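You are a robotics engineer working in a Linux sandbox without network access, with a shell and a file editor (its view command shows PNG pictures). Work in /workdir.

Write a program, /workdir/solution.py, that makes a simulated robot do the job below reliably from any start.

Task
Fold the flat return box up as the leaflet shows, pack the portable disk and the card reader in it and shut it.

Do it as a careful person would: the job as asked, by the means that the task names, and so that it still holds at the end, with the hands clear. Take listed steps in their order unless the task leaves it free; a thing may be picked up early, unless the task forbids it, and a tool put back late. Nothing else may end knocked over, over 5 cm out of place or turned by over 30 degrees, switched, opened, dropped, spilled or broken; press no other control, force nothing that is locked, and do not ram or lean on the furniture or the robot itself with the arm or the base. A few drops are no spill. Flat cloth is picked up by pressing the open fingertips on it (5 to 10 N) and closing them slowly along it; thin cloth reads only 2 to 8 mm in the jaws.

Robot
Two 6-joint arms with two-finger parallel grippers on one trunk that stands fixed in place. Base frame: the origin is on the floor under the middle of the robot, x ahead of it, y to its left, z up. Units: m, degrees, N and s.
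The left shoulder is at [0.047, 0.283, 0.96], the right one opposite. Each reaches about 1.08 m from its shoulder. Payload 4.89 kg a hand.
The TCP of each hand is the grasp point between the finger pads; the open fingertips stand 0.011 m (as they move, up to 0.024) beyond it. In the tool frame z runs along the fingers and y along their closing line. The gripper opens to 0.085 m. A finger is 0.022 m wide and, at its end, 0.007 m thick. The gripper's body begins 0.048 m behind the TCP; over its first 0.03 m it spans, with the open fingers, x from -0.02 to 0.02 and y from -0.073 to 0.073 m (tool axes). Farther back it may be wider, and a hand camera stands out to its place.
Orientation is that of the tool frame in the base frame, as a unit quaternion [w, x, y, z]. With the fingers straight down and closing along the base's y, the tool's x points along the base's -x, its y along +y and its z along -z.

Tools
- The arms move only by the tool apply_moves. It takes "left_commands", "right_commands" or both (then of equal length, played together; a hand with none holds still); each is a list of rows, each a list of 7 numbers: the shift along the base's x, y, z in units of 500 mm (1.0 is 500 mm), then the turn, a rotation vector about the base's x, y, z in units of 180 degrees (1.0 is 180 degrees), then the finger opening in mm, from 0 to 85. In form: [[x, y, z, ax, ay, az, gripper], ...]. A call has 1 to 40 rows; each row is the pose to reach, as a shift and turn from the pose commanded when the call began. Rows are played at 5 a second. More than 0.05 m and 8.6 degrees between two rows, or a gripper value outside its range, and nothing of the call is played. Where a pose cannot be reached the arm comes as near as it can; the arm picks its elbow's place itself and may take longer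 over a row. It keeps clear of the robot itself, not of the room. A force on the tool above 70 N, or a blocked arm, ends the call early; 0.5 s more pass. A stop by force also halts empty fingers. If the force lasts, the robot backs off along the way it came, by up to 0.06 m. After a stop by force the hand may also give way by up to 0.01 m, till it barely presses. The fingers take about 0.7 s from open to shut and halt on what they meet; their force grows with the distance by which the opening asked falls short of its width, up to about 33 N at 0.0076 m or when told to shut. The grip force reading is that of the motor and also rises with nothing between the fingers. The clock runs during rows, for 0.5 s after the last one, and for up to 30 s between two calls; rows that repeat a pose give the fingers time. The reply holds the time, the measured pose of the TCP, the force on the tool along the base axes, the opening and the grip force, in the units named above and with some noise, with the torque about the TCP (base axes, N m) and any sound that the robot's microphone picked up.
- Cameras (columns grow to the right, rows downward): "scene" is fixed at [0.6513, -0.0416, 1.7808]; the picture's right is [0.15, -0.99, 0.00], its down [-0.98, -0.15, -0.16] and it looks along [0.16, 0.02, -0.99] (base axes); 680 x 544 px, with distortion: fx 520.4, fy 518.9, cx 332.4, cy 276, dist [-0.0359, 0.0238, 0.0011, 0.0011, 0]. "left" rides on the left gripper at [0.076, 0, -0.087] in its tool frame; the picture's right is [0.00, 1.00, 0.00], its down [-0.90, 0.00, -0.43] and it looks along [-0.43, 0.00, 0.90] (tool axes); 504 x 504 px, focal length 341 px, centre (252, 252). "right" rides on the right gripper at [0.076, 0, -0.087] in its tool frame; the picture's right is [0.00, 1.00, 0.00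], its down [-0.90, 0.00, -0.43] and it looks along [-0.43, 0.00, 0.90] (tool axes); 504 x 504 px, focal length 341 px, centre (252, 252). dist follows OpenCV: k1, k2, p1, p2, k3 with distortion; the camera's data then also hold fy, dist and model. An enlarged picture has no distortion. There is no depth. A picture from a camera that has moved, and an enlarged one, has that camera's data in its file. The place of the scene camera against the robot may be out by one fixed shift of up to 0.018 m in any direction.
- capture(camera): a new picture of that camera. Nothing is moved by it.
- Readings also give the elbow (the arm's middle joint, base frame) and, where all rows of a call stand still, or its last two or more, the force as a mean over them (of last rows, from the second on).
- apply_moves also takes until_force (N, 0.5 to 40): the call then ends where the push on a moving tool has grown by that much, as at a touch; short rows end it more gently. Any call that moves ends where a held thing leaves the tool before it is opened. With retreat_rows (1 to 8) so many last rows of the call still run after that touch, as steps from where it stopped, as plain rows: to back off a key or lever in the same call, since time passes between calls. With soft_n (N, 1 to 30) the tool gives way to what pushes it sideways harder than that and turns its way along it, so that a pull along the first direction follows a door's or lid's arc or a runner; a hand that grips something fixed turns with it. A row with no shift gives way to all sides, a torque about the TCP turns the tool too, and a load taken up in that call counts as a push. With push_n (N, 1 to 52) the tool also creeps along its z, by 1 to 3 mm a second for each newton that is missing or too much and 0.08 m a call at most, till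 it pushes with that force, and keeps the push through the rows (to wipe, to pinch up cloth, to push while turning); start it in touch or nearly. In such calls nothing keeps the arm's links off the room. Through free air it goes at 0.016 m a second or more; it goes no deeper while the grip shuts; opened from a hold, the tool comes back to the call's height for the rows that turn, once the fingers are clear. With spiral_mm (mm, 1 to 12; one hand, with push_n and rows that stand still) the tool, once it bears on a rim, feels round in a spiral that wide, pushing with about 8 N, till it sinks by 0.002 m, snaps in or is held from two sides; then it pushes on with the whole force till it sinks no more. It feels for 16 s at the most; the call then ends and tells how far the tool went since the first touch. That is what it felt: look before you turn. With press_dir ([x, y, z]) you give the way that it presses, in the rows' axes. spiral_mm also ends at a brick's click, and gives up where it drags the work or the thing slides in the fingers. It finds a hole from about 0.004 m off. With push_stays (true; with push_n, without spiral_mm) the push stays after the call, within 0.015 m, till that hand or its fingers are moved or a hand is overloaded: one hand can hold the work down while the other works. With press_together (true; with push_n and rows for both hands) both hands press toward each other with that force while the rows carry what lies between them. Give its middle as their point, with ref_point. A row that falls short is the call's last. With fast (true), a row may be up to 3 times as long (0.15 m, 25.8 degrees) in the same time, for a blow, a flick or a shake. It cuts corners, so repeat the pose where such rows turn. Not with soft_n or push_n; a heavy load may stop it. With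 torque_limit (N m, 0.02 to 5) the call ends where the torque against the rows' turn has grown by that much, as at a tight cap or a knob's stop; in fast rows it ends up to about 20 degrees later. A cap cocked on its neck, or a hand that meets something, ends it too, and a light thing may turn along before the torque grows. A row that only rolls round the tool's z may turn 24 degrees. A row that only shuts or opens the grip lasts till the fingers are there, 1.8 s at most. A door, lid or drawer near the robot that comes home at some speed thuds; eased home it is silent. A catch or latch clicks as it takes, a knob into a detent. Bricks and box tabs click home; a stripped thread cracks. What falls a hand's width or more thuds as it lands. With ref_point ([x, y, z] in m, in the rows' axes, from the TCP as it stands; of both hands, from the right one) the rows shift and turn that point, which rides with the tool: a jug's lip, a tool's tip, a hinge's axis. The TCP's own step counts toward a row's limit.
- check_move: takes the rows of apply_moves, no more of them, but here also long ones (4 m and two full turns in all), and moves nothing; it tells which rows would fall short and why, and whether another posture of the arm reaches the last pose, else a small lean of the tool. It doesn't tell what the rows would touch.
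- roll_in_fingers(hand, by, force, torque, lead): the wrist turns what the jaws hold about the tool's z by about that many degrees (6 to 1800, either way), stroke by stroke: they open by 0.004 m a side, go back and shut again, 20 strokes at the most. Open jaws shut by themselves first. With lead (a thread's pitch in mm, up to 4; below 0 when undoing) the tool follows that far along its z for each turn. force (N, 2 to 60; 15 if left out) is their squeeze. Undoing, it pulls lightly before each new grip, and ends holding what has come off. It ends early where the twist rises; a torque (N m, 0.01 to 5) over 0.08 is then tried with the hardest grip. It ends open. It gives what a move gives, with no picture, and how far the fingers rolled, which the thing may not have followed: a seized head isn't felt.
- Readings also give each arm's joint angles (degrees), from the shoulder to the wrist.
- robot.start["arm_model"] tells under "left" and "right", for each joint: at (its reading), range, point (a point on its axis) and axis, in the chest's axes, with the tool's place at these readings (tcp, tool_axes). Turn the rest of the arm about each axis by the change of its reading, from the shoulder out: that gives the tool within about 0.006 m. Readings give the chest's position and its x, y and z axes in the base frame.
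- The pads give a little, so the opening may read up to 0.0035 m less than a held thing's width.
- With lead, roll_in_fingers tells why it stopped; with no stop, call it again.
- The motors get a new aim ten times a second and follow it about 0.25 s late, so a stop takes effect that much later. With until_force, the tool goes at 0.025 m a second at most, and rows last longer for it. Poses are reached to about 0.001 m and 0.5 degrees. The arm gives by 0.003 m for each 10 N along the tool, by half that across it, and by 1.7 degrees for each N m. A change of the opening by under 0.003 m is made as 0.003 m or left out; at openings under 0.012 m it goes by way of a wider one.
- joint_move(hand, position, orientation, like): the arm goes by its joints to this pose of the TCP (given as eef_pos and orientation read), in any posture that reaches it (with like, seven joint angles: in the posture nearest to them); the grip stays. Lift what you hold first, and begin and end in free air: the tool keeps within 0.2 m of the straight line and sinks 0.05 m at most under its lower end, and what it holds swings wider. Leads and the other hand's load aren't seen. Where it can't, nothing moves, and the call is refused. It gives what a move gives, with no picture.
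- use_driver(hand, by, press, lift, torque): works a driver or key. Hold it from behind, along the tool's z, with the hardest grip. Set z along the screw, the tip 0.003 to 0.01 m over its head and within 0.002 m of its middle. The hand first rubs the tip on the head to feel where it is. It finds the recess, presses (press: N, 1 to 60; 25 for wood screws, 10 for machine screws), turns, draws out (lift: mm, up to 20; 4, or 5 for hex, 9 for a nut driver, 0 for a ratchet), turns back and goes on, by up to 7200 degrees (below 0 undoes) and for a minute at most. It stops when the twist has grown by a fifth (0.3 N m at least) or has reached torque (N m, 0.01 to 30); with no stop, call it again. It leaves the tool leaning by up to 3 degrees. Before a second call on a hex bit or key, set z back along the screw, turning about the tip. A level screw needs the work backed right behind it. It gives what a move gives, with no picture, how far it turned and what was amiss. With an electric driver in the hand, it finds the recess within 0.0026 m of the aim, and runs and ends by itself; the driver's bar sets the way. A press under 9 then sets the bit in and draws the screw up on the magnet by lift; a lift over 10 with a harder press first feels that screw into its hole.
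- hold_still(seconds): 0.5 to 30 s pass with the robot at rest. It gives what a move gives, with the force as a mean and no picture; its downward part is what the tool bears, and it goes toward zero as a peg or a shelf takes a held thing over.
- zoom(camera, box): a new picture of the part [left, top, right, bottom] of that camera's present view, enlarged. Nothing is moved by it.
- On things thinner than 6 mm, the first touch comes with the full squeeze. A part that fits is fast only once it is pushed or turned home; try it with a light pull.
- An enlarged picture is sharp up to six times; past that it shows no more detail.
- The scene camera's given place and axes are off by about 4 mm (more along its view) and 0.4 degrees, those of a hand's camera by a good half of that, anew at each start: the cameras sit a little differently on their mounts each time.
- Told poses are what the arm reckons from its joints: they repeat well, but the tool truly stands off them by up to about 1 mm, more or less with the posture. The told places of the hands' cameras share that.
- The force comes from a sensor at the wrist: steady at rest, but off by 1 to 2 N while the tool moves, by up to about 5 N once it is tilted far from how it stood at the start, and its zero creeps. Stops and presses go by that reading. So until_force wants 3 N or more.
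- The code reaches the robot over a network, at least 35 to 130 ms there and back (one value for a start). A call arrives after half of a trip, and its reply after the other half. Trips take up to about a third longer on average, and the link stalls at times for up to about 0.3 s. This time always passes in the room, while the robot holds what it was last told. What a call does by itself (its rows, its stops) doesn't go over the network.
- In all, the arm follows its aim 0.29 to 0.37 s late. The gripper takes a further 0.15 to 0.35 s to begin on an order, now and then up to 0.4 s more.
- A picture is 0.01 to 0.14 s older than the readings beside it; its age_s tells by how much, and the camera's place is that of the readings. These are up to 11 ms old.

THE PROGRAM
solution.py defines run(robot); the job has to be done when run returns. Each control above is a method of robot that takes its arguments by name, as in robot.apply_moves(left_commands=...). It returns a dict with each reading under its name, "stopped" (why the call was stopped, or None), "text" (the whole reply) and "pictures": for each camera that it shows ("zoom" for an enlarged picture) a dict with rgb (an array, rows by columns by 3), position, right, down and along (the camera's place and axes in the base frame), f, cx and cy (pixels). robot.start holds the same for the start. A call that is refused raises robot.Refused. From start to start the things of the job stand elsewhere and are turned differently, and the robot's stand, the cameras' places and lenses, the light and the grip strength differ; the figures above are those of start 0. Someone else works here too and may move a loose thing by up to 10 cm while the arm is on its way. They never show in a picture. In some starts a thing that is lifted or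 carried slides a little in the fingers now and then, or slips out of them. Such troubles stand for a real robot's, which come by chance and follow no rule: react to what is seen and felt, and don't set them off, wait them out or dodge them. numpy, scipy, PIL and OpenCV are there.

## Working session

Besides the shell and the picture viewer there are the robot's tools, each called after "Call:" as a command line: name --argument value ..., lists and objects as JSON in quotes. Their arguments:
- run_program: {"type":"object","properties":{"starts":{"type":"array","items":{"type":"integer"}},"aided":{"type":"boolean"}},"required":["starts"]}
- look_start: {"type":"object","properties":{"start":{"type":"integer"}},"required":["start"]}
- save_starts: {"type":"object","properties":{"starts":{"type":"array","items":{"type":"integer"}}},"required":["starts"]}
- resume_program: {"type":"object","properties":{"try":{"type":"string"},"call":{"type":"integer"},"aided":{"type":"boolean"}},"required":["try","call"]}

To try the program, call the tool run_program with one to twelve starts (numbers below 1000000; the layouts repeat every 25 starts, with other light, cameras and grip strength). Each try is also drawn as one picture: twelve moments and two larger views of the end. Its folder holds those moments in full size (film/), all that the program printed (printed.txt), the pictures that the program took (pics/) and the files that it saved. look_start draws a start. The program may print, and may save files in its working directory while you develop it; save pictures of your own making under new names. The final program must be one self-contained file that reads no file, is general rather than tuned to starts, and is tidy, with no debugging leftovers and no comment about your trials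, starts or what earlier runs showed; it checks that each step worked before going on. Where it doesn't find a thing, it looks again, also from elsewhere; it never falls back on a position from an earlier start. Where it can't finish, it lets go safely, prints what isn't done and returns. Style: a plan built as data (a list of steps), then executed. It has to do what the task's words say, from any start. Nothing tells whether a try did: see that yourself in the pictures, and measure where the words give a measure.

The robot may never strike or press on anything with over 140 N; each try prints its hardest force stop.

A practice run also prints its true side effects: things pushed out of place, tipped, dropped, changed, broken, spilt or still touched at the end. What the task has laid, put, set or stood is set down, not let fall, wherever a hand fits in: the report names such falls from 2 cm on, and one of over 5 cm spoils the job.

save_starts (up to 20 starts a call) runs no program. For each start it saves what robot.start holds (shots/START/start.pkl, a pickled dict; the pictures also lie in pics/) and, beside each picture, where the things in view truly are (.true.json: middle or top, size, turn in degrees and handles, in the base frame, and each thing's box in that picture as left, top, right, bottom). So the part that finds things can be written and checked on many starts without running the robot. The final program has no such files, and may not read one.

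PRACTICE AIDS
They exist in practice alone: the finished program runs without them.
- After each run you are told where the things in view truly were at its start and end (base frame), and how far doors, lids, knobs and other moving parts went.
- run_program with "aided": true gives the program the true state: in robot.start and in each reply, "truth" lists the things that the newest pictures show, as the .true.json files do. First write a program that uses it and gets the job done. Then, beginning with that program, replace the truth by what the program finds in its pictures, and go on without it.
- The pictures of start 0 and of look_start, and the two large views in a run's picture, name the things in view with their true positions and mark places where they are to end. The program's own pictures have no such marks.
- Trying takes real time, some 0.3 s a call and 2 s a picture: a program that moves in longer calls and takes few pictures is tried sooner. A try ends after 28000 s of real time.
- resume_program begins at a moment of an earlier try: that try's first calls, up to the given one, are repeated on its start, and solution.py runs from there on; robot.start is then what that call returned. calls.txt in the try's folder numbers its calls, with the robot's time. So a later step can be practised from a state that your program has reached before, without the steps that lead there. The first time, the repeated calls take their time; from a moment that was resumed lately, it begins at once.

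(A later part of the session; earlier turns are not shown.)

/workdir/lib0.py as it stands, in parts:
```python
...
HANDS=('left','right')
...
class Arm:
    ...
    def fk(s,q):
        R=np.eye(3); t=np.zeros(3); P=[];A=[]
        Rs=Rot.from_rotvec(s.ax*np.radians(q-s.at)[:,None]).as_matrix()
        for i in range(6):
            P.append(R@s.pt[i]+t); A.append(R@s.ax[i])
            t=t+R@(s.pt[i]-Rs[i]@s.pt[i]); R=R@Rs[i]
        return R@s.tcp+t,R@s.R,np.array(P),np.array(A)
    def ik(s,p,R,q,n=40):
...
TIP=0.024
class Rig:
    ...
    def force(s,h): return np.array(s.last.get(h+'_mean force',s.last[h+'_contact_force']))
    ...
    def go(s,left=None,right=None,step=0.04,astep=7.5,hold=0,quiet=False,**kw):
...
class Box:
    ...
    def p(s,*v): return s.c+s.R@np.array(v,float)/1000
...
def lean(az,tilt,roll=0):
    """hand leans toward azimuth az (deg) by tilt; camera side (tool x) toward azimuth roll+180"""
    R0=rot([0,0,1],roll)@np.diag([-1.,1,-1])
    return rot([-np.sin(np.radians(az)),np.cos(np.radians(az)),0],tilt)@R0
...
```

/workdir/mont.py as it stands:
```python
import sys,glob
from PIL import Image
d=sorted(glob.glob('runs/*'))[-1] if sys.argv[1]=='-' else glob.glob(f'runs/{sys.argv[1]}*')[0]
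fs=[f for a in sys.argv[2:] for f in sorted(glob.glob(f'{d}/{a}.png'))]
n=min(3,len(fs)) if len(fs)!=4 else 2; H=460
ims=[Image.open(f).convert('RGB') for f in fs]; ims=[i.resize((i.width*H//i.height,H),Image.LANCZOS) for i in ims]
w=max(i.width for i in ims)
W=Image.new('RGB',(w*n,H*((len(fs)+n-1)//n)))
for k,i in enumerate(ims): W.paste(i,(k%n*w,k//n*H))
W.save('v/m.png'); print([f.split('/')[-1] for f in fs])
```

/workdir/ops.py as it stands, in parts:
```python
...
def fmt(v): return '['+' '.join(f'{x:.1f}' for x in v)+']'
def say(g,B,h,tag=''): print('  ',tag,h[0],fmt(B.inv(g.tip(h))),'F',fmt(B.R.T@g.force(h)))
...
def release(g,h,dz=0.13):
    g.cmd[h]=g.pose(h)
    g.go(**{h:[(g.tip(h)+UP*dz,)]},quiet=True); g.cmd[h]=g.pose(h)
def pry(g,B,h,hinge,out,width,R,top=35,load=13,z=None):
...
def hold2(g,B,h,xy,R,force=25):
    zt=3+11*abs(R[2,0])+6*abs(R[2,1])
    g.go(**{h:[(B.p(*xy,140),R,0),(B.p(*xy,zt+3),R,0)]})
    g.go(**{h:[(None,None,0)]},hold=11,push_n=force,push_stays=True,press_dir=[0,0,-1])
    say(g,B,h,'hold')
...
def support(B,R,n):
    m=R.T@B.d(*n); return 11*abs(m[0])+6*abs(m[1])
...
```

Call:
resume_program --try "015_start0" --call 84 --aided true

```text
start 0: the program ran to its end; ended at 211 s after 29 calls; force stops 0; side effects: return box is still touched; picture: runs/017_start0/film.png
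truly, at the start (base frame, m): flat return box middle [0.817, 0.13, 0.741], turned -15.0 degrees; portable disk middle [0.735, -0.142, 0.748], turned -48.0 degrees; flat return box inside top [0.817, 0.131, 0.743], turned -15.0 degrees; card reader middle [0.958, -0.103, 0.748], turned 65.0 degrees; flat return box left back ear middle [0.728, 0.259, 0.741], turned to 0.0 degrees (shut 90.0, open 0.0); flat return box left side middle [0.702, 0.16, 0.741], turned to -0.0 degrees (shut 90.0, open 0.0); flat return box left front ear middle [0.676, 0.06, 0.741], turned to -0.0 degrees (shut 90.0, open 0.0); flat return box left lid wing middle [0.765, 0.355, 0.741], turned to 0.0 degrees (shut 90.0, open 0.0); flat return box back wall middle [0.843, 0.229, 0.741], turned to -0.0 degrees (shut 90.0, open 0.0); flat return box lid middle [0.868, 0.324, 0.741], turned to 0.0 degrees (shut 90.0, open 0.0); flat return box front wall middle [0.79, 0.03, 0.741], turned to -0.0 degrees (shut 90.0, open 0.0); flat return box wall top middle [0.783, 0.001, 0.741], turned to -0.0 degrees (shut 90.0, open 0.0); flat return box inner wall middle [0.775, -0.028, 0.741], turned to -0.0 degrees (shut 90.0, open 0.0); flat return box lid flap middle [0.891, 0.415, 0.741], turned to 0.0 degrees (shut 90.0, open 0.0); flat return box right back ear middle [0.957, 0.199, 0.741], turned to 0.0 degrees (shut 90.0, open 0.0); flat return box right side middle [0.931, 0.1, 0.741], turned to -0.0 degrees (shut 90.0, open 0.0)
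truly, at the end (base frame, m): flat return box middle [0.762, 0.221, 0.741], turned 0.0 degrees; portable disk middle [0.735, -0.142, 0.748], turned -48.0 degrees; flat return box inside top [0.762, 0.222, 0.743], turned 0.0 degrees; card reader middle [0.958, -0.103, 0.748], turned 65.0 degrees; flat return box back wall middle [0.762, 0.324, 0.741], turned to 0.2 degrees (shut 90.0, open 0.0); flat return box left back ear middle [0.692, 0.298, 0.774], turned to 81.6 degrees (shut 90.0, open 0.0); flat return box right back ear middle [0.835, 0.298, 0.776], turned to 81.5 degrees (shut 90.0, open 0.0); flat return box left front ear middle [0.693, 0.143, 0.774], turned to 81.6 degrees (shut 90.0, open 0.0); flat return box left side middle [0.664, 0.22, 0.767], turned to 76.6 degrees (shut 90.0, open 0.0); flat return box front wall middle [0.763, 0.117, 0.742], turned to 0.7 degrees (shut 90.0, open 0.0); flat return box right front ear middle [0.836, 0.143, 0.776], turned to 79.8 degrees (shut 90.0, open 0.0); flat return box right side middle [0.863, 0.221, 0.767], turned to 70.1 degrees (shut 90.0, open 0.0); flat return box wall top middle [0.763, 0.088, 0.742], turned to -0.7 degrees (shut 90.0, open 0.0); flat return box inner wall middle [0.763, 0.058, 0.742], turned to -0.5 degrees (shut 90.0, open 0.0); flat return box lid middle [0.761, 0.422, 0.742], turned to -0.2 degrees (shut 90.0, open 0.0); flat return box left lid wing middle [0.654, 0.425, 0.742], turned to 0.0 degrees (shut 90.0, open 0.0)
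truly, parts that move: flat return box left back ear turns from 90 (shut) to 0 (open) degrees: 0 at the start, 0 to 81.7 on the way, 81.6 at the end; flat return box left side turns from 90 (shut) to 0 (open) degrees: -0 at the start, -0 to 76.6 on the way, 76.6 at the end; flat return box left front ear turns from 90 (shut) to 0 (open) degrees: -0 at the start, -0 to 81.6 on the way, 81.6 at the end; flat return box left lid wing turns from 90 (shut) to 0 (open) degrees: 0 at the start, 0 to 0 on the way, 0 at the end; flat return box back wall turns from 90 (shut) to 0 (open) degrees: -0 at the start, -0 to 0.2 on the way, 0.2 at the end; flat return box lid turns from 90 (shut) to 0 (open) degrees: 0 at the start, -0.2 to 0 on the way, -0.2 at the end; flat return box front wall turns from 90 (shut) to 0 (open) degrees: -0 at the start, -0 to 8.8 on the way, 0.7 at the end; flat return box wall top turns from 90 (shut) to 0 (open) degrees: -0 at the start, -0.7 to 7.7 on the way, -0.7 at the end
   z -0.2 edge 1 8.7 cmd [-10.0 -195.3 0.2] r [-10.1 -198.2 -0.1] F [-1.7 -8.3 0.7]
   a 8 r 107.8 rad 7.5 tan 1.6 r [-10.0 -196.8 14.5] F [-0.7 -7.3 -0.1]
   a 16 r 108.0 rad 6.6 tan 2.0 r [-9.9 -193.4 30.3] F [-0.8 -6.4 0.3]
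T a16 [0.762, 0.221, 0.741] 0.0 0 {'iw': 6.9, 'lbe': 81.7, 'wt': 7.7, 'rbe': 81.6, 'fw': 8.7, 'ls': 76.6, 'rs': 70.1, 'lfe': 81.6, 'rfe': 79.9}
   a 24 r 108.1 rad 0.7 tan 1.0 r [-10.1 -186.4 44.4] F [0.1 -0.6 -0.2]
   a 32 r 105.6 rad 0.2 tan 0.9 r [-10.0 -176.8 56.2] F [0.2 -0.2 -0.3]
T a32 [0.762, 0.221, 0.741] 0.0 0 {'lbe': 81.6, 'rbe': 81.5, 'wt': -0.7, 'fw': 0.7, 'ls': 76.6, 'rs': 70.1, 'lfe': 81.6, 'rfe': 79.9}
   a 40 r 103.4 rad -0.1 tan 0.9 r [-9.7 -166.5 66.7] F [0.1 -0.0 -0.3]
   a 48 r 101.6 rad -0.1 tan 1.0 r [-10.5 -155.4 75.3] F [0.3 -0.2 -0.3]
T a48 [0.762, 0.221, 0.741] 0.0 0 {'lbe': 81.6, 'rbe': 81.5, 'wt': -0.7, 'fw': 0.7, 'ls': 76.6, 'rs': 70.1, 'lfe': 81.6, 'rfe': 79.8}
   a 56 r 100.4 rad 0.0 tan 0.6 r [-10.0 -143.2 80.2] F [-0.1 -0.1 0.1]
   a 64 r 100.4 rad -0.2 tan 0.9 r [-10.3 -131.5 83.8] F [0.1 -0.3 -0.2]
T a64 [0.762, 0.221, 0.741] 0.0 0 {'lbe': 81.6, 'rbe': 81.5, 'wt': -0.7, 'lfe': 81.6, 'fw': 0.7, 'ls': 76.6, 'rs': 70.1, 'rfe': 79.8}
   a 72 r 100.4 rad -0.1 tan 0.9 r [-9.9 -118.9 85.7] F [0.0 -0.4 -0.0]
   a 80 r 100.4 rad -0.2 tan 0.8 r [-10.1 -105.1 88.9] F [-0.0 -0.3 0.0]
T a80 [0.762, 0.221, 0.741] 0.0 0 {'lbe': 81.6, 'rbe': 81.5, 'lfe': 81.6, 'fw': 0.7, 'ls': 76.6, 'wt': -0.7, 'rfe': 79.8, 'rs': 70.1}
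   a 88 r 100.4 rad -0.5 tan 0.5 r [-9.9 -91.3 90.7] F [-0.2 -0.1 -0.1]
T a88 [0.762, 0.221, 0.741] 0.0 0 {'lbe': 81.6, 'rbe': 81.5, 'lfe': 81.6, 'ls': 76.6, 'fw': 0.7, 'rfe': 79.8, 'rs': 70.1, 'wt': -0.7}
```

```bash
cd /workdir && cat > e1.py <<'EOF'
def run(robot):
    robot.start=robot.hold_still(seconds=0.5)
    g=Rig(robot); B=Box(0.7617,0.2204,0.3); h='right'
    R=B.R@lean(-90,15,0); Y=-30; z=38
    def at(a,sgn): return np.array([-(91.5+(z if sgn>0 else 51)/np.tan(np.radians(a))+sgn*12.6),Y,z])
    def rd(tag):
        T=robot.capture(camera='right')['truth']; T=T['things'] if isinstance(T,dict) else T
        print(tag,[(t['name'][16:],t['now']) for t in T if 'left side' in t['name'] or 'left front ear' in t['name']],fmt(B.R.T@g.force(h)))
    g.go(right=[(B.p(-135,-100,130),R,0),(B.p(-135,Y,130),R,0),(B.p(-135,Y,z),R,0)],hold=2); rd('0')
    for a in (80,85,90,93):
        g.go(right=[(B.p(*at(a,1)),)],step=0.004,hold=2); rd(f'in {a}')
    g.go(right=[(B.p(-135,Y,z),)],step=0.005,hold=2); rd('free')
    robot.hold_still(seconds=20); rd('free 20s')
    g.go(right=[(B.p(*at(93,1)),)],step=0.005,hold=2); robot.hold_still(seconds=30); rd('in 30 s')
    g.go(right=[(B.p(-135,Y,z),)],step=0.005,hold=2); rd('free')
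    g.go(right=[(B.p(-135,Y,90),),(B.p(-70,Y,90),),(B.p(-70,Y,z),)],hold=2); rd('inside')
    for a in (75,65):
        g.go(right=[(B.p(*at(a,-1)),)],step=0.004,hold=2); rd(f'out {a}')
        g.go(right=[(B.p(-70,Y,z),)],step=0.005,hold=2); rd('free')
    g.go(right=[(B.p(-70,Y,90),),(B.p(-140,Y,90),),(B.p(-140,Y,z),)],hold=2)
    g.go(right=[(B.p(*at(93,1)),)],step=0.005,hold=2); rd('in')
    g.go(right=[(B.p(-135,Y,z),)],step=0.005,hold=2); rd('free')
EOF
cat lib0.py ops.py e1.py > solution.py
```

```text
(no output)
```

Call:
resume_program --try "015_start0" --call 84 --aided true

```text
start 0: the program ran to its end; ended at 271 s after 35 calls; force stops 0; side effects: return box is still touched; picture: runs/018_start0/film.png
truly, at the start (base frame, m): flat return box middle [0.817, 0.13, 0.741], turned -15.0 degrees; portable disk middle [0.735, -0.142, 0.748], turned -48.0 degrees; flat return box inside top [0.817, 0.131, 0.743], turned -15.0 degrees; card reader middle [0.958, -0.103, 0.748], turned 65.0 degrees; flat return box left back ear middle [0.728, 0.259, 0.741], turned to 0.0 degrees (shut 90.0, open 0.0); flat return box left side middle [0.702, 0.16, 0.741], turned to -0.0 degrees (shut 90.0, open 0.0); flat return box left front ear middle [0.676, 0.06, 0.741], turned to -0.0 degrees (shut 90.0, open 0.0); flat return box left lid wing middle [0.765, 0.355, 0.741], turned to 0.0 degrees (shut 90.0, open 0.0); flat return box back wall middle [0.843, 0.229, 0.741], turned to -0.0 degrees (shut 90.0, open 0.0); flat return box lid middle [0.868, 0.324, 0.741], turned to 0.0 degrees (shut 90.0, open 0.0); flat return box front wall middle [0.79, 0.03, 0.741], turned to -0.0 degrees (shut 90.0, open 0.0); flat return box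 wall top middle [0.783, 0.001, 0.741], turned to -0.0 degrees (shut 90.0, open 0.0); flat return box inner wall middle [0.775, -0.028, 0.741], turned to -0.0 degrees (shut 90.0, open 0.0); flat return box lid flap middle [0.891, 0.415, 0.741], turned to 0.0 degrees (shut 90.0, open 0.0); flat return box right back ear middle [0.957, 0.199, 0.741], turned to 0.0 degrees (shut 90.0, open 0.0); flat return box right side middle [0.931, 0.1, 0.741], turned to -0.0 degrees (shut 90.0, open 0.0)
truly, at the end (base frame, m): flat return box middle [0.763, 0.22, 0.741], turned 0.0 degrees; portable disk middle [0.735, -0.142, 0.748], turned -48.0 degrees; flat return box inside top [0.763, 0.222, 0.743], turned 0.0 degrees; card reader middle [0.958, -0.103, 0.748], turned 65.0 degrees; flat return box back wall middle [0.763, 0.324, 0.741], turned to 0.2 degrees (shut 90.0, open 0.0); flat return box left side middle [0.668, 0.22, 0.768], turned to 82.3 degrees (shut 90.0, open 0.0); flat return box left back ear middle [0.696, 0.298, 0.772], turned to 81.6 degrees (shut 90.0, open 0.0); flat return box right back ear middle [0.836, 0.298, 0.776], turned to 81.5 degrees (shut 90.0, open 0.0); flat return box left front ear middle [0.697, 0.143, 0.772], turned to 81.5 degrees (shut 90.0, open 0.0); flat return box right side middle [0.863, 0.221, 0.767], turned to 70.1 degrees (shut 90.0, open 0.0); flat return box lid middle [0.762, 0.422, 0.742], turned to -0.2 degrees (shut 90.0, open 0.0); flat return box right front ear middle [0.836, 0.142, 0.776], turned to 79.8 degrees (shut 90.0, open 0.0); flat return box front wall middle [0.763, 0.117, 0.742], turned to -0.0 degrees (shut 90.0, open 0.0); flat return box wall top middle [0.763, 0.087, 0.742], turned to -0.0 degrees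 (shut 90.0, open 0.0); flat return box left lid wing middle [0.655, 0.425, 0.742], turned to 0.0 degrees (shut 90.0, open 0.0); flat return box right lid wing middle [0.869, 0.425, 0.742], turned to 0.1 degrees (shut 90.0, open 0.0)
truly, parts that move: flat return box left back ear turns from 90 (shut) to 0 (open) degrees: 0 at the start, 0 to 81.7 on the way, 81.6 at the end; flat return box left side turns from 90 (shut) to 0 (open) degrees: -0 at the start, -0 to 92 on the way, 82.3 at the end; flat return box left front ear turns from 90 (shut) to 0 (open) degrees: -0 at the start, -0 to 81.6 on the way, 81.5 at the end; flat return box left lid wing turns from 90 (shut) to 0 (open) degrees: 0 at the start, 0 to 0 on the way, 0 at the end; flat return box back wall turns from 90 (shut) to 0 (open) degrees: -0 at the start, -0 to 0.2 on the way, 0.2 at the end; flat return box lid turns from 90 (shut) to 0 (open) degrees: 0 at the start, -0.2 to 0 on the way, -0.2 at the end; flat return box front wall turns from 90 (shut) to 0 (open) degrees: -0 at the start, -0 to -0 on the way, -0 at the end; flat return box wall top turns from 90 (shut) to 0 (open) degrees: -0 at the start, -0 to -0 on the way, -0 at the end
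0 [('left side', 76.6), ('left front ear', 81.6)] [0.6 1.0 -0.1]
in 80 [('left side', 82.6), ('left front ear', 81.6)] [-0.4 1.2 0.0]
in 85 [('left side', 86.4), ('left front ear', 81.6)] [-0.6 1.2 -0.3]
in 90 [('left side', 89.8), ('left front ear', 81.6)] [-0.4 0.7 0.2]
in 93 [('left side', 91.6), ('left front ear', 81.6)] [-0.9 1.1 -0.3]
free [('left side', 82.3), ('left front ear', 81.6)] [0.8 0.8 -0.2]
free 20s [('left side', 82.3), ('left front ear', 81.6)] [0.8 0.8 -0.2]
in 30 s [('left side', 91.9), ('left front ear', 81.6)] [-1.5 1.2 -0.2]
free [('left side', 82.3), ('left front ear', 81.5)] [0.8 1.0 0.0]
inside [('left front ear', 81.5), ('left side', 82.3)] [0.6 1.1 0.2]
out 75 [('left front ear', 81.5), ('left side', 67.8)] [1.3 0.9 -0.3]
free [('left front ear', 81.5), ('left side', 67.8)] [0.1 0.9 0.0]
out 65 [('left front ear', 81.5), ('left side', 55.4)] [1.4 0.7 -0.0]
free [('left front ear', 81.5), ('left side', 65.0)] [-0.0 0.9 0.0]
in [('left side', 91.2), ('left front ear', 81.5)] [-1.1 0.9 -0.4]
free [('left side', 82.3), ('left front ear', 81.5)] [0.8 0.7 0.1]
```

```bash
cd /workdir && cat >> ops.py <<'EOF'
def ang(g,cams,tag=None,keys=('fw','wt','iw','lfe','rfe','ls','rs')):
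    T={}
    for c in cams:
        r=g.r.capture(camera=c); tr=r['truth']
        for t in (tr['things'] if isinstance(tr,dict) else tr): T[t['name'].replace('flat return box','').strip()]=t
        if tag: Image.fromarray(r['pictures'][c]['rgb']).save(f'{tag}_{c}.png')
    g.T=T
    A={''.join(w[0] for w in k.split())+('' if len(k)>3 else 'id'):t['now'] for k,t in T.items() if 'now' in t}
    b=T.get('',{})
    print('     ',' '.join(f'{k} {A[k]}' for k in keys if k in A),b.get('centre',''),b.get('yaw',''),b.get('tilt','') or '')
def e2(a): a=np.radians(a); return np.array([0,-np.cos(a),np.sin(a)])
def chain(X,phi,psi,r,off=0):
    """point at r along the inner wall, off outside its mid-plane"""
    return np.array([X,-76.5,1.5])+53.2*e2(phi)+6.6*e2(phi+psi/2)+r*e2(phi+psi)+off*e2(phi+psi-90)
def heard(g):
    for l in g.last['text'].split('\n'):
        if any(w in l.lower() for w in('click','sound','heard','thud','crack')): print('   !!',l[:200])
EOF
cat > e1.py <<'EOF'
def run(robot):
    robot.start=robot.hold_still(seconds=0.5)
    g=Rig(robot); B=Box(0.7617,0.2204,0.3); h='right'
    R=B.R@lean(0,0,90); X=0; out=np.array([0,-1.,0])
    release(g,'left',0.09)
    hold2(g,B,'left',(0,-112),B.R@lean(90,35,0),32)
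    pry(g,B,h,(X,-133),(0,-1),55.2,R,top=45,load=15)
    ang(g,('right',),'a')
    g.go(right=[(B.p(X,-215,2),)])
    release(g,'left',0.09)
    hold2(g,B,'left',(0,45),B.R@lean(90,35,0),32)
    def face(phi,psi):
        A=phi+psi
        if A<90:
            p=chain(X,phi,psi,51.9,1.5)+out*11; p[2]=max(p[2]-11,1.5); return p
        return chain(X,phi,psi,41,1.5)+out*11
    cur=(0,10)
    for m in ((0,25),(3,40),(12,44),(25,44),(45,44),(70,44),(90,44)):
        g.go(right=[(B.p(*face(*(np.array(cur)*(1-t)+np.array(m)*t))),R,0) for t in np.linspace(0,1,6)[1:]],step=0.01,hold=2); cur=m
        say(g,B,h,f'{m}'); ang(g,('right','left'),f'b{m[0]}')
EOF
cat lib0.py ops.py e1.py > solution.py
```

```text
(no output)
```

Call:
resume_program --try "015_start0" --call 84 --aided true

```text
start 0: the program ran to its end; ended at 232 s after 39 calls; force stops 0; side effects: return box is still touched; return box inner is still touched; picture: runs/019_start0/film.png
truly, at the start (base frame, m): flat return box middle [0.817, 0.13, 0.741], turned -15.0 degrees; portable disk middle [0.735, -0.142, 0.748], turned -48.0 degrees; flat return box inside top [0.817, 0.131, 0.743], turned -15.0 degrees; card reader middle [0.958, -0.103, 0.748], turned 65.0 degrees; flat return box left back ear middle [0.728, 0.259, 0.741], turned to 0.0 degrees (shut 90.0, open 0.0); flat return box left side middle [0.702, 0.16, 0.741], turned to -0.0 degrees (shut 90.0, open 0.0); flat return box left front ear middle [0.676, 0.06, 0.741], turned to -0.0 degrees (shut 90.0, open 0.0); flat return box left lid wing middle [0.765, 0.355, 0.741], turned to 0.0 degrees (shut 90.0, open 0.0); flat return box back wall middle [0.843, 0.229, 0.741], turned to -0.0 degrees (shut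 90.0, open 0.0); flat return box lid middle [0.868, 0.324, 0.741], turned to 0.0 degrees (shut 90.0, open 0.0); flat return box front wall middle [0.79, 0.03, 0.741], turned to -0.0 degrees (shut 90.0, open 0.0); flat return box wall top middle [0.783, 0.001, 0.741], turned to -0.0 degrees (shut 90.0, open 0.0); flat return box inner wall middle [0.775, -0.028, 0.741], turned to -0.0 degrees (shut 90.0, open 0.0); flat return box lid flap middle [0.891, 0.415, 0.741], turned to 0.0 degrees (shut 90.0, open 0.0); flat return box right back ear middle [0.957, 0.199, 0.741], turned to 0.0 degrees (shut 90.0, open 0.0); flat return box right side middle [0.931, 0.1, 0.741], turned to -0.0 degrees (shut 90.0, open 0.0)
truly, at the end (base frame, m): flat return box middle [0.763, 0.221, 0.741], turned 0.0 degrees; portable disk middle [0.735, -0.142, 0.748], turned -48.0 degrees; flat return box inside top [0.763, 0.223, 0.743], turned 0.0 degrees; card reader middle [0.958, -0.103, 0.748], turned 65.0 degrees; flat return box inner wall middle [0.763, 0.165, 0.821], turned to 29.8 degrees (shut 90.0, open 0.0); flat return box back wall middle [0.762, 0.324, 0.741], turned to 0.2 degrees (shut 90.0, open 0.0); flat return box wall top middle [0.763, 0.147, 0.798], turned to 8.8 degrees (shut 90.0, open 0.0); flat return box left back ear middle [0.693, 0.298, 0.774], turned to 81.6 degrees (shut 90.0, open 0.0); flat return box front wall middle [0.763, 0.145, 0.768], turned to 92.4 degrees (shut 90.0, open 0.0); flat return box left front ear middle [0.693, 0.152, 0.774], turned to 99.4 degrees (shut 90.0, open 0.0); flat return box right front ear middle [0.836, 0.152, 0.776], turned to 97.4 degrees (shut 90.0, open 0.0); flat return box left side middle [0.665, 0.221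, 0.767], turned to 76.5 degrees (shut 90.0, open 0.0); flat return box right side middle [0.863, 0.221, 0.767], turned to 70.3 degrees (shut 90.0, open 0.0); flat return box lid middle [0.762, 0.422, 0.742], turned to -0.1 degrees (shut 90.0, open 0.0); flat return box left lid wing middle [0.655, 0.425, 0.742], turned to 0.0 degrees (shut 90.0, open 0.0); flat return box right lid wing middle [0.869, 0.426, 0.742], turned to 0.1 degrees (shut 90.0, open 0.0)
truly, parts that move: flat return box left back ear turns from 90 (shut) to 0 (open) degrees: 0 at the start, 0 to 81.7 on the way, 81.6 at the end; flat return box left side turns from 90 (shut) to 0 (open) degrees: -0 at the start, -0 to 76.6 on the way, 76.5 at the end; flat return box left front ear turns from 90 (shut) to 0 (open) degrees: -0 at the start, -0 to 99.4 on the way, 99.4 at the end; flat return box left lid wing turns from 90 (shut) to 0 (open) degrees: 0 at the start, 0 to 0 on the way, 0 at the end; flat return box back wall turns from 90 (shut) to 0 (open) degrees: -0 at the start, -0.1 to 0.2 on the way, 0.2 at the end; flat return box lid turns from 90 (shut) to 0 (open) degrees: 0 at the start, -0.2 to 0.1 on the way, -0.1 at the end; flat return box front wall turns from 90 (shut) to 0 (open) degrees: -0 at the start, -0 to 92.4 on the way, 92.4 at the end; flat return box wall top turns from 90 (shut) to 0 (open) degrees: -0 at the start, -0 to 14.3 on the way, 8.8 at the end
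   hold l [-0.2 -112.0 3.8] F [-9.1 0.2 25.8]
  short right 6.7 []
   z 0.0 edge 3 15.4 cmd [0.0 -191.4 0.4] r [0.2 -198.3 -0.1] F [-1.7 -15.1 2.2]
   lifted r [0.8 -179.8 36.4] F [-0.1 -8.3 4.2]
      fw 0.1 wt 0.9 iw 14.2 lfe 81.6 rfe 79.9 ls 76.6 rs 70.1 [0.762, 0.221, 0.742] 0.0 
   hold l [0.3 45.4 3.9] F [-8.4 -2.0 25.4]
   (0, 25) r [0.2 -195.7 12.4] F [0.5 -2.2 -0.5]
      fw 1.0 wt 1.4 iw 16.0 lfe 81.6 rfe 79.9 ls 76.6 rs 70.1 [0.762, 0.221, 0.741] 0.0 
   (3, 40) r [0.0 -187.6 30.6] F [0.8 -5.4 1.1]
      fw 3.0 wt 7.4 iw 27.3 lfe 81.6 rfe 79.9 ls 76.6 rs 70.1 [0.762, 0.221, 0.741] 0.0 
   (12, 44) r [-0.0 -176.5 48.2] F [0.2 -4.5 0.8]
      fw 9.4 wt 11.5 iw 33.1 lfe 81.6 rfe 79.9 ls 76.6 rs 70.1 [0.762, 0.221, 0.741] 0.0 
   (25, 44) r [0.1 -161.1 66.3] F [0.6 -3.5 0.5]
      fw 20.6 wt 13.3 iw 35.8 lfe 81.6 rfe 79.9 ls 76.6 rs 70.1 [0.763, 0.221, 0.741] 0.0 
   (45, 44) r [-0.2 -131.0 86.5] F [0.2 -3.0 1.2]
      fw 42.0 wt 12.6 iw 36.3 lfe 81.6 rfe 79.9 ls 76.6 rs 70.1 [0.763, 0.221, 0.741] 0.0 
   (70, 44) r [-0.5 -90.9 96.5] F [0.5 -2.0 2.0]
      fw 70.0 wt 10.4 iw 32.6 lfe 83.7 rfe 81.5 ls 76.5 rs 70.1 [0.763, 0.221, 0.741] 0.0 
   (90, 44) r [-0.3 -58.2 91.6] F [0.9 -1.6 2.5]
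      fw 92.4 wt 8.8 iw 29.8 lfe 99.4 rfe 97.4 ls 76.5 rs 70.3 [0.763, 0.221, 0.741] 0.0
```

```bash
cd /workdir && python3 mont.py - b45_left b70_left b90_left b90_right && tail -3 runs/019_start0/calls.txt
```

```text
['b45_left.png', 'b70_left.png', 'b90_left.png', 'b90_right.png']
121 231.0 s apply_moves
122 231.1 s capture
123 231.6 s capture
```

View /workdir/v/m.png

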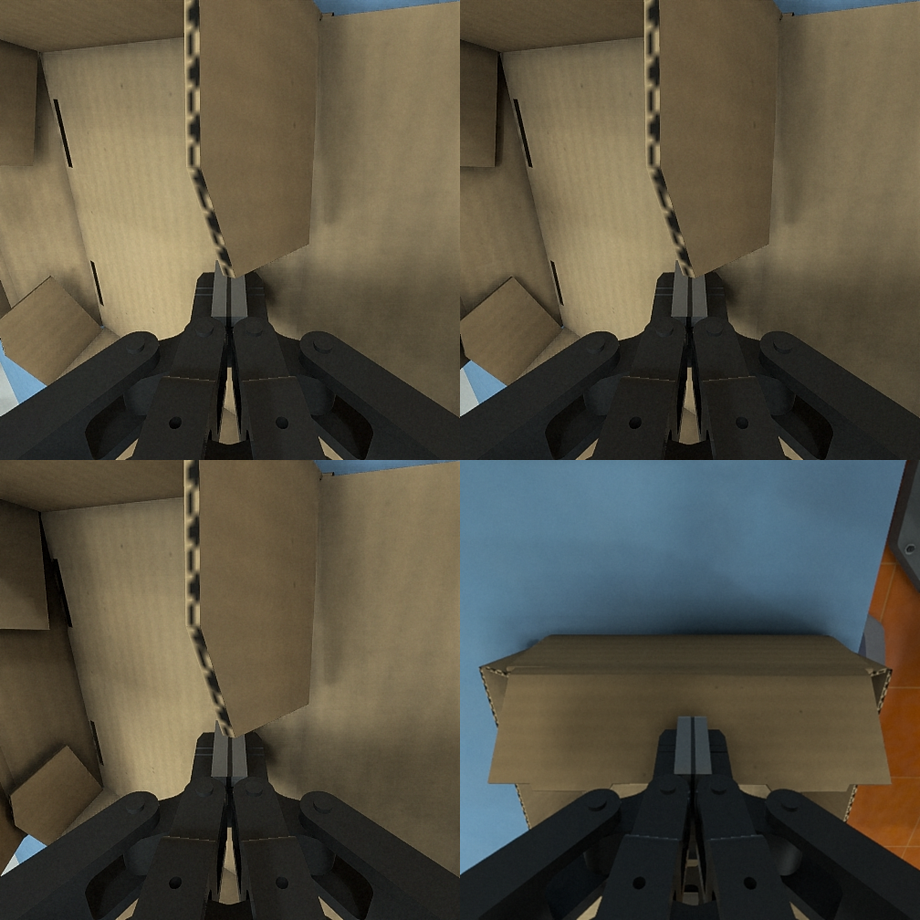

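```bash
cd /workdir && cat > e1.py <<'EOF'
def run(robot):
    robot.start=robot.hold_still(seconds=0.5)
    g=Rig(robot); B=Box(0.7627,0.2207,0.3); h='right'
    R=B.R@lean(0,0,90); X=0; out=np.array([0,-1.,0])
    g.go(right=[(B.p(X,-66,112),R,0)],step=0.005,hold=2); ang(g,('right','left'),'a')
    cur=40
    def nose(psi): return chain(X,90,psi,44,1.5)+out*11
    g.go(right=[(B.p(*nose(cur)),R,0)],step=0.005,hold=2)
    for m in (55,70,90):
        g.go(right=[(B.p(*nose(p)),R,0) for p in np.linspace(cur,m,5)[1:]],step=0.01,hold=2); cur=m
        say(g,B,h,f'{m}'); ang(g,('right','left'),f'b{m}')
    def nose(psi): return chain(X,90,psi,36,1.5)-out*11
    g.go(right=[(B.p(*nose(90)),R,0)],step=0.005,hold=2)
    for m in (110,130,150):
        g.go(right=[(B.p(*nose(p)),R,0) for p in np.linspace(cur,m,5)[1:]],step=0.01,hold=2); cur=m
        say(g,B,h,f'{m}'); ang(g,('right','left'),f'b{m}'); heard(g)
EOF
cat lib0.py ops.py e1.py > solution.py
```

```text
(no output)
```

Call:
resume_program --try "019_start0" --call 123 --aided true

```text
start 0: the program crashed; ended at 247 s after 15 calls; force stops 0; side effects: return box is still touched; picture: runs/020_start0/film.png
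truly, at the start (base frame, m): flat return box middle [0.817, 0.13, 0.741], turned -15.0 degrees; portable disk middle [0.735, -0.142, 0.748], turned -48.0 degrees; flat return box inside top [0.817, 0.131, 0.743], turned -15.0 degrees; card reader middle [0.958, -0.103, 0.748], turned 65.0 degrees; flat return box left back ear middle [0.728, 0.259, 0.741], turned to 0.0 degrees (shut 90.0, open 0.0); flat return box left side middle [0.702, 0.16, 0.741], turned to -0.0 degrees (shut 90.0, open 0.0); flat return box left front ear middle [0.676, 0.06, 0.741], turned to -0.0 degrees (shut 90.0, open 0.0); flat return box left lid wing middle [0.765, 0.355, 0.741], turned to 0.0 degrees (shut 90.0, open 0.0); flat return box back wall middle [0.843, 0.229, 0.741], turned to -0.0 degrees (shut 90.0, open 0.0); flat return box lid middle [0.868, 0.324, 0.741], turned to 0.0 degrees (shut 90.0, open 0.0); flat return box front wall middle [0.79, 0.03, 0.741], turned to -0.0 degrees (shut 90.0, open 0.0); flat return box wall top middle [0.783, 0.001, 0.741], turned to -0.0 degrees (shut 90.0, open 0.0); flat return box inner wall middle [0.775, -0.028, 0.741], turned to -0.0 degrees (shut 90.0, open 0.0); flat return box lid flap middle [0.891, 0.415, 0.741], turned to 0.0 degrees (shut 90.0, open 0.0); flat return box right back ear middle [0.957, 0.199, 0.741], turned to 0.0 degrees (shut 90.0, open 0.0); flat return box right side middle [0.931, 0.1, 0.741], turned to -0.0 degrees (shut 90.0, open 0.0)
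truly, at the end (base frame, m): flat return box middle [0.763, 0.221, 0.741], turned 0.0 degrees; portable disk middle [0.735, -0.142, 0.748], turned -48.0 degrees; flat return box inside top [0.763, 0.223, 0.743], turned 0.0 degrees; card reader middle [0.958, -0.103, 0.748], turned 65.0 degrees; flat return box back wall middle [0.763, 0.324, 0.741], turned to 0.2 degrees (shut 90.0, open 0.0); flat return box left back ear middle [0.693, 0.298, 0.774], turned to 81.6 degrees (shut 90.0, open 0.0); flat return box inner wall middle [0.763, 0.095, 0.811], turned to 17.7 degrees (shut 90.0, open 0.0); flat return box wall top middle [0.763, 0.107, 0.784], turned to 1.0 degrees (shut 90.0, open 0.0); flat return box front wall middle [0.763, 0.127, 0.762], turned to 49.0 degrees (shut 90.0, open 0.0); flat return box left front ear middle [0.694, 0.143, 0.774], turned to 81.6 degrees (shut 90.0, open 0.0); flat return box right front ear middle [0.836, 0.143, 0.776], turned to 79.9 degrees (shut 90.0, open 0.0); flat return box left side middle [0.665, 0.221, 0.767], turned to 76.4 degrees (shut 90.0, open 0.0); flat return box right side middle [0.863, 0.221, 0.767], turned to 70.4 degrees (shut 90.0, open 0.0); flat return box lid middle [0.763, 0.422, 0.742], turned to -0.2 degrees (shut 90.0, open 0.0); flat return box right lid wing middle [0.87, 0.426, 0.742], turned to 0.1 degrees (shut 90.0, open 0.0); flat return box left lid wing middle [0.655, 0.425, 0.742], turned to 0.0 degrees (shut 90.0, open 0.0)
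truly, parts that move: flat return box left back ear turns from 90 (shut) to 0 (open) degrees: 0 at the start, 0 to 81.7 on the way, 81.6 at the end; flat return box left side turns from 90 (shut) to 0 (open) degrees: -0 at the start, -0 to 76.6 on the way, 76.4 at the end; flat return box left front ear turns from 90 (shut) to 0 (open) degrees: -0 at the start, -0 to 99.4 on the way, 81.6 at the end; flat return box left lid wing turns from 90 (shut) to 0 (open) degrees: 0 at the start, 0 to 0 on the way, 0 at the end; flat return box back wall turns from 90 (shut) to 0 (open) degrees: -0 at the start, -0.1 to 0.2 on the way, 0.2 at the end; flat return box lid turns from 90 (shut) to 0 (open) degrees: 0 at the start, -0.2 to 0.1 on the way, -0.2 at the end; flat return box front wall turns from 90 (shut) to 0 (open) degrees: -0 at the start, -0 to 92.4 on the way, 49 at the end; flat return box wall top turns from 90 (shut) to 0 (open) degrees: -0 at the start, -0 to 14.3 on the way, 1 at the end
      fw 49.1 wt 1.0 iw 17.8 lfe 81.6 rfe 79.9 ls 76.4 rs 70.4 [0.763, 0.221, 0.741] 0.0 
   55 r [-1.3 -50.9 85.8] F [0.0 -0.0 0.4]
      fw 49.0 wt 1.0 iw 17.8 lfe 81.6 rfe 79.9 ls 76.4 rs 70.4 [0.763, 0.221, 0.741] 0.0 
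  short right 12.4 ['right hand out of reach, approached as far as the arm can: row 1 (row 1: joint 3 at its end (1 is at the shoulder); short by 0.004 m and 0.0 degrees)']
   70 r [-1.3 -50.9 85.8] F [0.2 -0.0 0.6]
      fw 49.0 wt 1.0 iw 17.8 lfe 81.6 rfe 79.9 ls 76.4 rs 70.4 [0.763, 0.221, 0.741] 0.0 
  short right 12.3 []
   90 r [-1.8 -46.6 70.1] F [0.0 -0.2 0.7]
      fw 49.0 wt 1.0 iw 17.7 lfe 81.6 rfe 79.9 ls 76.4 rs 70.4 [0.763, 0.221, 0.741] 0.0 
  short right 20.3 ['right hand out of reach, approached as far as the arm can: row 2 (row 2: joint 3 at its end (1 is at the shoulder); short by 0.006 m and 0.0 degrees)']
Traceback (most recent call last):
  File "solution.py", line 230, in run
    g.go(right=[(B.p(*nose(90)),R,0)],step=0.005,hold=2)
    ~~~~^^^^^^^^^^^^^^^^^^^^^^^^^^^^^^^^^^^^^^^^^^^^^^^^
  File "solution.py", line 74, in go
    if e>0.02 and not s.last['stopped'] and not kw: raise RuntimeError('short')
                                                    ^^^^^^^^^^^^^^^^^^^^^^^^^^^
RuntimeError: short
```

```bash
cd /workdir && cat > reach.py <<'EOF'
import pickle,sys
exec(open('lib0.py').read())
d=pickle.load(open('shots/0/start.pkl','rb'))
m=d['arm_model']; 
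if __name__=='__main__':
    for h in HANDS:
        print(h,{k:np.round(np.array(v,float),3).tolist() for k,v in m[h].items()})
chest=np.array(d['chest position'])
ARM={h:Arm(m[h],chest) for h in HANDS}
def margin(h,tip,R):
    """extra distance (mm) outward that is still reachable; q"""
    A=ARM[h]; q=A.at.copy(); p0,R0,_,_=A.fk(q); p=tip-TIP*R[:,2]
    rv=Rot.from_matrix(R@R0.T).as_rotvec()
    for t in np.linspace(0,1,9)[1:]:
        q,ok=A.ik(p0+(p-p0)*t+np.array([-0.15,0,0])*np.sin(t*np.pi),Rot.from_rotvec(rv*t).as_matrix()@R0,q)
    return ok,q
if __name__=='__main__':
    B=Box(0.7627,0.2207,0.3)
    for R,n in ((lean(0,0,90),'v90'),(lean(0,0,0),'v0'),(lean(180,20,0),'l20'),(lean(180,20,179),'l20 180'),(lean(180,20,-179),'l20 -180')):
        for P in ((0,-58,91),(0,-50,86),(0,-40,76),(0,-28,56)):
            print(n,P,margin('right',B.p(*P),R))
EOF
python3 reach.py; python3 - <<'EOF'
import pickle,numpy as np
for s in range(0,25,3):
    d=pickle.load(open(f'/workdir/shots/{s}/start.pkl','rb')); print(s,d['chest position'],d['arm_model']['right']['point'][:2],d['right_joint angles'])
EOF
```

```text
left {'at': [5.31, 15.01, 0.0, 87.37, 102.38, 90.0, 5.32], 'range': [[-170.0, 170.0], [-95.0, 112.0], [0.0, 0.0], [2.0, 164.0], [-66.0, 273.0], [-170.0, 170.0], [-175.0, 175.0]], 'point': [[0.06, 0.42, 0.0], [0.047, 0.283, 0.0], [0.047, 0.283, 0.0], [0.169, 0.403, 0.41], [0.55, 0.367, 0.326], [0.538, 0.241, 0.326], [0.638, 0.232, 0.226]], 'axis': [[0.0, 0.0, -1.0], [0.093, 0.996, 0.0], [0.0, 0.0, 0.0], [0.093, 0.996, 0.0], [-0.093, -0.996, 0.0], [0.996, -0.093, 0.0], [0.0, 0.0, 1.0]], 'slides': [0.0, 0.0, 0.0, 0.0, 0.0, 0.0, 0.0], 'tcp': [0.638, 0.232, 0.084], 'tool_axes': [[-1.0, -0.0, 0.0], [-0.0, 1.0, 0.0], [0.0, 0.0, -1.0]]}
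right {'at': [-1.41, 20.76, 0.0, 81.52, 102.28, 90.01, -1.43], 'range': [[-170.0, 170.0], [-95.0, 112.0], [0.0, 0.0], [2.0, 164.0], [-66.0, 273.0], [-170.0, 170.0], [-175.0, 175.0]], 'point': [[0.06, -0.42, 0.0], [0.063, -0.282, 0.0], [0.063, -0.282, 0.0], [0.211, -0.417, 0.397], [0.594, -0.426, 0.314], [0.597, -0.299, 0.314], [0.697, -0.302, 0.214]], 'axis': [[0.0, 0.0, 1.0], [0.025, 1.0, 0.0], [0.0, 0.0, 0.0], [0.025, 1.0, 0.0], [-0.025, -1.0, 0.0], [-1.0, 0.025, 0.0], [0.0, -0.0, -1.0]], 'slides': [0.0, 0.0, 0.0, 0.0, 0.0, 0.0, 0.0], 'tcp': [0.697, -0.302, 0.072], 'tool_axes': [[-1.0, -0.0, 0.0], [-0.0, 1.0, -0.0], [0.0, -0.0, -1.0]]}
v90 (0, -58, 91) (True, array([ 31.2,  76.1,   8.8,  84.9,  90. , -58.8]))
v90 (0, -50, 86) (False, array([ 31.6,  81.2,   2. ,  80.3,  90. , -58.4]))
v90 (0, -40, 76) (False, array([ 32.2,  84.3,   2. ,  78.4,  90. , -57.8]))
v90 (0, -28, 56) (False, array([ 32.8,  87.1,   2. ,  77.9,  89.9, -57.2]))
v0 (0, -58, 91) (True, array([31.2, 76.1,  8.9, 85. , 90. , 31.2]))
v0 (0, -50, 86) (False, array([31.6, 81.2,  2. , 80.3, 90. , 31.6]))
v0 (0, -40, 76) (False, array([32.2, 84.3,  2. , 78.4, 90. , 32.1]))
v0 (0, -28, 56) (False, array([32.8, 87.1,  2. , 77.9, 89.9, 32.8]))
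l20 (0, -58, 91) (True, array([ 34.5,  59.5,  48.8, 125. , 101.2,  32.8]))
l20 (0, -50, 86) (True, array([ 34.9,  60.8,  47.1, 124.5, 101.3,  33.3]))
l20 (0, -40, 76) (True, array([ 35.5,  62.6,  45. , 124.1, 101.4,  33.8]))
l20 (0, -28, 56) (True, array([ 36.1,  65.3,  42.5, 124.2, 101.6,  34.4]))
l20 180 (0, -58, 91) (True, array([  34.5,   59.5,   48.8,  125. ,  101.2, -146.2]))
l20 180 (0, -50, 86) (True, array([  34.9,   60.8,   47.1,  124.5,  101.3, -145.7]))
l20 180 (0, -40, 76) (True, array([  35.5,   62.6,   45. ,  124.1,  101.4, -145.2]))
l20 180 (0, -28, 56) (True, array([  36.1,   65.3,   42.5,  124.2,  101.6, -144.5]))
l20 -180 (0, -58, 91) (False, array([ 34.5,  59.5,  48.8, 125.1, 101.1, 175. ]))
l20 -180 (0, -50, 86) (False, array([ 34.9,  60.8,  47.1, 124.5, 101.3, 175. ]))
l20 -180 (0, -40, 76) (False, array([ 35.5,  62.6,  45. , 124.1, 101.4, 175. ]))
l20 -180 (0, -28, 56) (False, array([ 36.1,  65.3,  42.5, 124.2, 101.6, 175. ]))
0 [0.0001, 0.0001, 0.9602] [[0.06, -0.42, 0.0], [0.0634, -0.282, 0.0]] [-1.4, 20.8, 0.0, 81.5, 102.3, 90.0, -1.4]
3 [0.0, -0.0001, 0.96] [[0.06, -0.42, 0.0], [0.0506, -0.2823, 0.0]] [3.9, 17.1, 0.0, 79.8, 97.0, 90.0, 3.9]
6 [0.0001, -0.0002, 0.9597] [[0.06, -0.42, 0.0], [0.0488, -0.2825, 0.0]] [4.7, 21.9, 0.0, 86.5, 108.4, 90.0, 4.7]
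9 [-0.0, 0.0, 0.9601] [[0.06, -0.42, 0.0], [0.0598, -0.282, 0.0]] [0.1, 24.0, 0.0, 83.1, 107.2, 90.0, 0.1]
12 [-0.0, 0.0, 0.9601] [[0.06, -0.42, 0.0], [0.0384, -0.2837, 0.0]] [9.0, 0.4, 0.0, 101.7, 102.1, 90.0, 9.0]
15 [-0.0, 0.0001, 0.96] [[0.06, -0.42, 0.0], [0.0366, -0.284, 0.0]] [9.8, 2.2, 0.0, 104.5, 106.7, 90.0, 9.8]
18 [0.0, -0.0, 0.96] [[0.06, -0.42, 0.0], [0.0615, -0.282, 0.0]] [-0.6, 15.7, 0.0, 93.3, 109.0, 90.0, -0.6]
21 [0.0, 0.0001, 0.9599] [[0.06, -0.42, 0.0], [0.0477, -0.2826, 0.0]] [5.1, 12.0, 0.0, 86.9, 98.9, 90.0, 5.2]
24 [0.0001, 0.0001, 0.96] [[0.06, -0.42, 0.0], [0.0559, -0.2821, 0.0]] [1.7, 23.5, 0.0, 82.8, 106.4, 90.0, 1.7]
```

```bash
cd /workdir && cat >> ops.py <<'EOF'
def tipz(w): return 24-(54.6-55*np.sqrt(1-(w/110-0.12)**2))
FING=np.array([(x,y,0) for x in(-11,11) for y in(0,6.5)]+[(x,12,-6) for x in(-7,7)],float)
def upright(g,B,h,sx,R,Y=-30,z=38):
    off=support(B,R,(1,0,0))+1.5
    g.go(**{h:[(B.p(sx*140,Y,100),R,0),(B.p(sx*140,Y,z),R,0)]})
    g.go(**{h:[(B.p(sx*(91.5+off-0.5),Y,z),R,0)]},step=0.008,hold=1)
    g.go(**{h:[(B.p(sx*125,Y,z),R,0),(B.p(sx*125,Y,100),R,0)]},step=0.02)
EOF
cat > e1.py <<'EOF'
def run(robot):
    robot.start=robot.hold_still(seconds=0.5)
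    g=Rig(robot); B=Box(0.7617,0.2204,0.3); h='right'
    X=0; out=np.array([0,-1.,0])
    upright(g,B,h,-1,B.R@lean(-90,20,0)); upright(g,B,h,1,B.R@lean(-90,30,0))
    g.go(right=[(B.p(0,-205,100),B.R@lean(0,0,90))])
    R=B.R@lean(0,0,90)
    release(g,'left',0.09)
    hold2(g,B,'left',(0,-112),B.R@lean(90,35,0),32)
    pry(g,B,h,(X,-133),(0,-1),55.2,R,top=45,load=15)
    g.go(right=[(B.p(X,-215,30),),(B.p(X,-245,30),B.R@lean(0,0,0),60)])
    release(g,'left',0.09)
    hold2(g,B,'left',(0,45),B.R@lean(90,35,0),32)
    def pose(phi,psi,w):
        A=phi+psi; Rb=lean(180,np.interp(A,[50,120],[0,20]),0)
        if A<=90:
            p=chain(X,phi,psi,51.9,1.5)+out*12; p[2]=max(p[2]-14,1.5)
        else:
            n=e2(A-90); p=chain(X,phi,psi,np.interp(A,[90,130,180],[38,36,40]),1.5)+n*max(-(FING@Rb.T)@n)
        return (B.p(*(p+Rb@[0,-w/2,24-tipz(w)])),B.R@Rb,w)
    cur=np.array((0,10,60))
    g.go(right=[pose(0,0,60)])
    for m in ((3,40,60),(25,44,60),(70,44,60),(90,44,60),(90,65,60),(90,90,60),(90,115,48),(90,135,39),(90,155,27),(90,170,17),(90,180,9)):
        m=np.array(m); n=int(np.abs(m-cur)[:2].sum()/5)+2
        g.go(right=[pose(*(cur*(1-t)+m*t)) for t in np.linspace(0,1,n)[1:]],step=0.01,hold=3); cur=m
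        say(g,B,h,f'{m} gap {g.last["right_finger_gap"]*1000:.1f} {g.last["right_finger_force"]}'); heard(g)
        if m[0]>60: ang(g,('right','left'),f'b{m[1]}')
EOF
cat lib0.py ops.py e1.py > solution.py
```

```text
(no output)
```

Call:
resume_program --try "015_start0" --call 84 --aided true

```text
start 0: the program crashed; ended at 187 s after 5 calls; force stops 0; side effects: return box is still touched; picture: runs/021_start0/film.png
truly, at the start (base frame, m): flat return box middle [0.817, 0.13, 0.741], turned -15.0 degrees; portable disk middle [0.735, -0.142, 0.748], turned -48.0 degrees; flat return box inside top [0.817, 0.131, 0.743], turned -15.0 degrees; card reader middle [0.958, -0.103, 0.748], turned 65.0 degrees; flat return box left back ear middle [0.728, 0.259, 0.741], turned to 0.0 degrees (shut 90.0, open 0.0); flat return box left side middle [0.702, 0.16, 0.741], turned to -0.0 degrees (shut 90.0, open 0.0); flat return box left front ear middle [0.676, 0.06, 0.741], turned to -0.0 degrees (shut 90.0, open 0.0); flat return box left lid wing middle [0.765, 0.355, 0.741], turned to 0.0 degrees (shut 90.0, open 0.0); flat return box back wall middle [0.843, 0.229, 0.741], turned to -0.0 degrees (shut 90.0, open 0.0); flat return box lid middle [0.868, 0.324, 0.741], turned to 0.0 degrees (shut 90.0, open 0.0); flat return box front wall middle [0.79, 0.03, 0.741], turned to -0.0 degrees (shut 90.0, open 0.0); flat return box wall top middle [0.783, 0.001, 0.741], turned to -0.0 degrees (shut 90.0, open 0.0); flat return box inner wall middle [0.775, -0.028, 0.741], turned to -0.0 degrees (shut 90.0, open 0.0); flat return box lid flap middle [0.891, 0.415, 0.741], turned to 0.0 degrees (shut 90.0, open 0.0); flat return box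 right back ear middle [0.957, 0.199, 0.741], turned to 0.0 degrees (shut 90.0, open 0.0); flat return box right side middle [0.931, 0.1, 0.741], turned to -0.0 degrees (shut 90.0, open 0.0)
truly, at the end (base frame, m): flat return box middle [0.762, 0.22, 0.741], turned 0.0 degrees; portable disk middle [0.735, -0.142, 0.748], turned -48.0 degrees; flat return box inside top [0.762, 0.222, 0.743], turned 0.0 degrees; card reader middle [0.958, -0.103, 0.748], turned 65.0 degrees; flat return box back wall middle [0.761, 0.324, 0.741], turned to 0.2 degrees (shut 90.0, open 0.0); flat return box left back ear middle [0.695, 0.298, 0.772], turned to 81.7 degrees (shut 90.0, open 0.0); flat return box right back ear middle [0.835, 0.298, 0.776], turned to 81.6 degrees (shut 90.0, open 0.0); flat return box right front ear middle [0.835, 0.142, 0.776], turned to 79.9 degrees (shut 90.0, open 0.0); flat return box right side middle [0.862, 0.221, 0.767], turned to 70.1 degrees (shut 90.0, open 0.0); flat return box left side middle [0.667, 0.22, 0.768], turned to 82.3 degrees (shut 90.0, open 0.0); flat return box lid middle [0.761, 0.422, 0.742], turned to -0.2 degrees (shut 90.0, open 0.0); flat return box left front ear middle [0.696, 0.143, 0.772], turned to 81.6 degrees (shut 90.0, open 0.0); flat return box front wall middle [0.762, 0.117, 0.742], turned to 0.0 degrees (shut 90.0, open 0.0); flat return box wall top middle [0.762, 0.087, 0.742], turned to -0.0 degrees (shut 90.0, open 0.0); flat return box left lid wing middle [0.654, 0.424, 0.742], turned to 0.0 degrees (shut 90.0, open 0.0); flat return box right lid wing middle [0.868, 0.425, 0.742], turned to 0.1 degrees (shut 90.0, open 0.0)
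truly, parts that move: flat return box left back ear turns from 90 (shut) to 0 (open) degrees: 0 at the start, 0 to 81.7 on the way, 81.7 at the end; flat return box left side turns from 90 (shut) to 0 (open) degrees: -0 at the start, -0 to 90.2 on the way, 82.3 at the end; flat return box left front ear turns from 90 (shut) to 0 (open) degrees: -0 at the start, -0 to 81.6 on the way, 81.6 at the end; flat return box left lid wing turns from 90 (shut) to 0 (open) degrees: 0 at the start, 0 to 0 on the way, 0 at the end; flat return box back wall turns from 90 (shut) to 0 (open) degrees: -0 at the start, -0 to 0.2 on the way, 0.2 at the end; flat return box lid turns from 90 (shut) to 0 (open) degrees: 0 at the start, -0.2 to 0 on the way, -0.2 at the end; flat return box front wall turns from 90 (shut) to 0 (open) degrees: -0 at the start, -0 to -0 on the way, 0 at the end; flat return box wall top turns from 90 (shut) to 0 (open) degrees: -0 at the start, -0 to -0 on the way, -0 at the end
  short right 88.4 ['right hand out of reach, approached as far as the arm can: row 6 (row 6: joint 3 at its end (1 is at the shoulder); short by 0.025 m and 1.0 degrees)']
Traceback (most recent call last):
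  File "solution.py", line 229, in run
    upright(g,B,h,-1,B.R@lean(-90,20,0)); upright(g,B,h,1,B.R@lean(-90,30,0))
                                          ~~~~~~~^^^^^^^^^^^^^^^^^^^^^^^^^^^^
  File "solution.py", line 222, in upright
    g.go(**{h:[(B.p(sx*140,Y,100),R,0),(B.p(sx*140,Y,z),R,0)]})
    ~~~~^^^^^^^^^^^^^^^^^^^^^^^^^^^^^^^^^^^^^^^^^^^^^^^^^^^^^^^
  File "solution.py", line 74, in go
    if e>0.02 and not s.last['stopped'] and not kw: raise RuntimeError('short')
                                                    ^^^^^^^^^^^^^^^^^^^^^^^^^^^
RuntimeError: short
```

```bash
cd /workdir && sed -i 's/; upright(g,B,h,1,B.R@lean(-90,30,0))//' e1.py && cat lib0.py ops.py e1.py > solution.py
```

```text
(no output)
```

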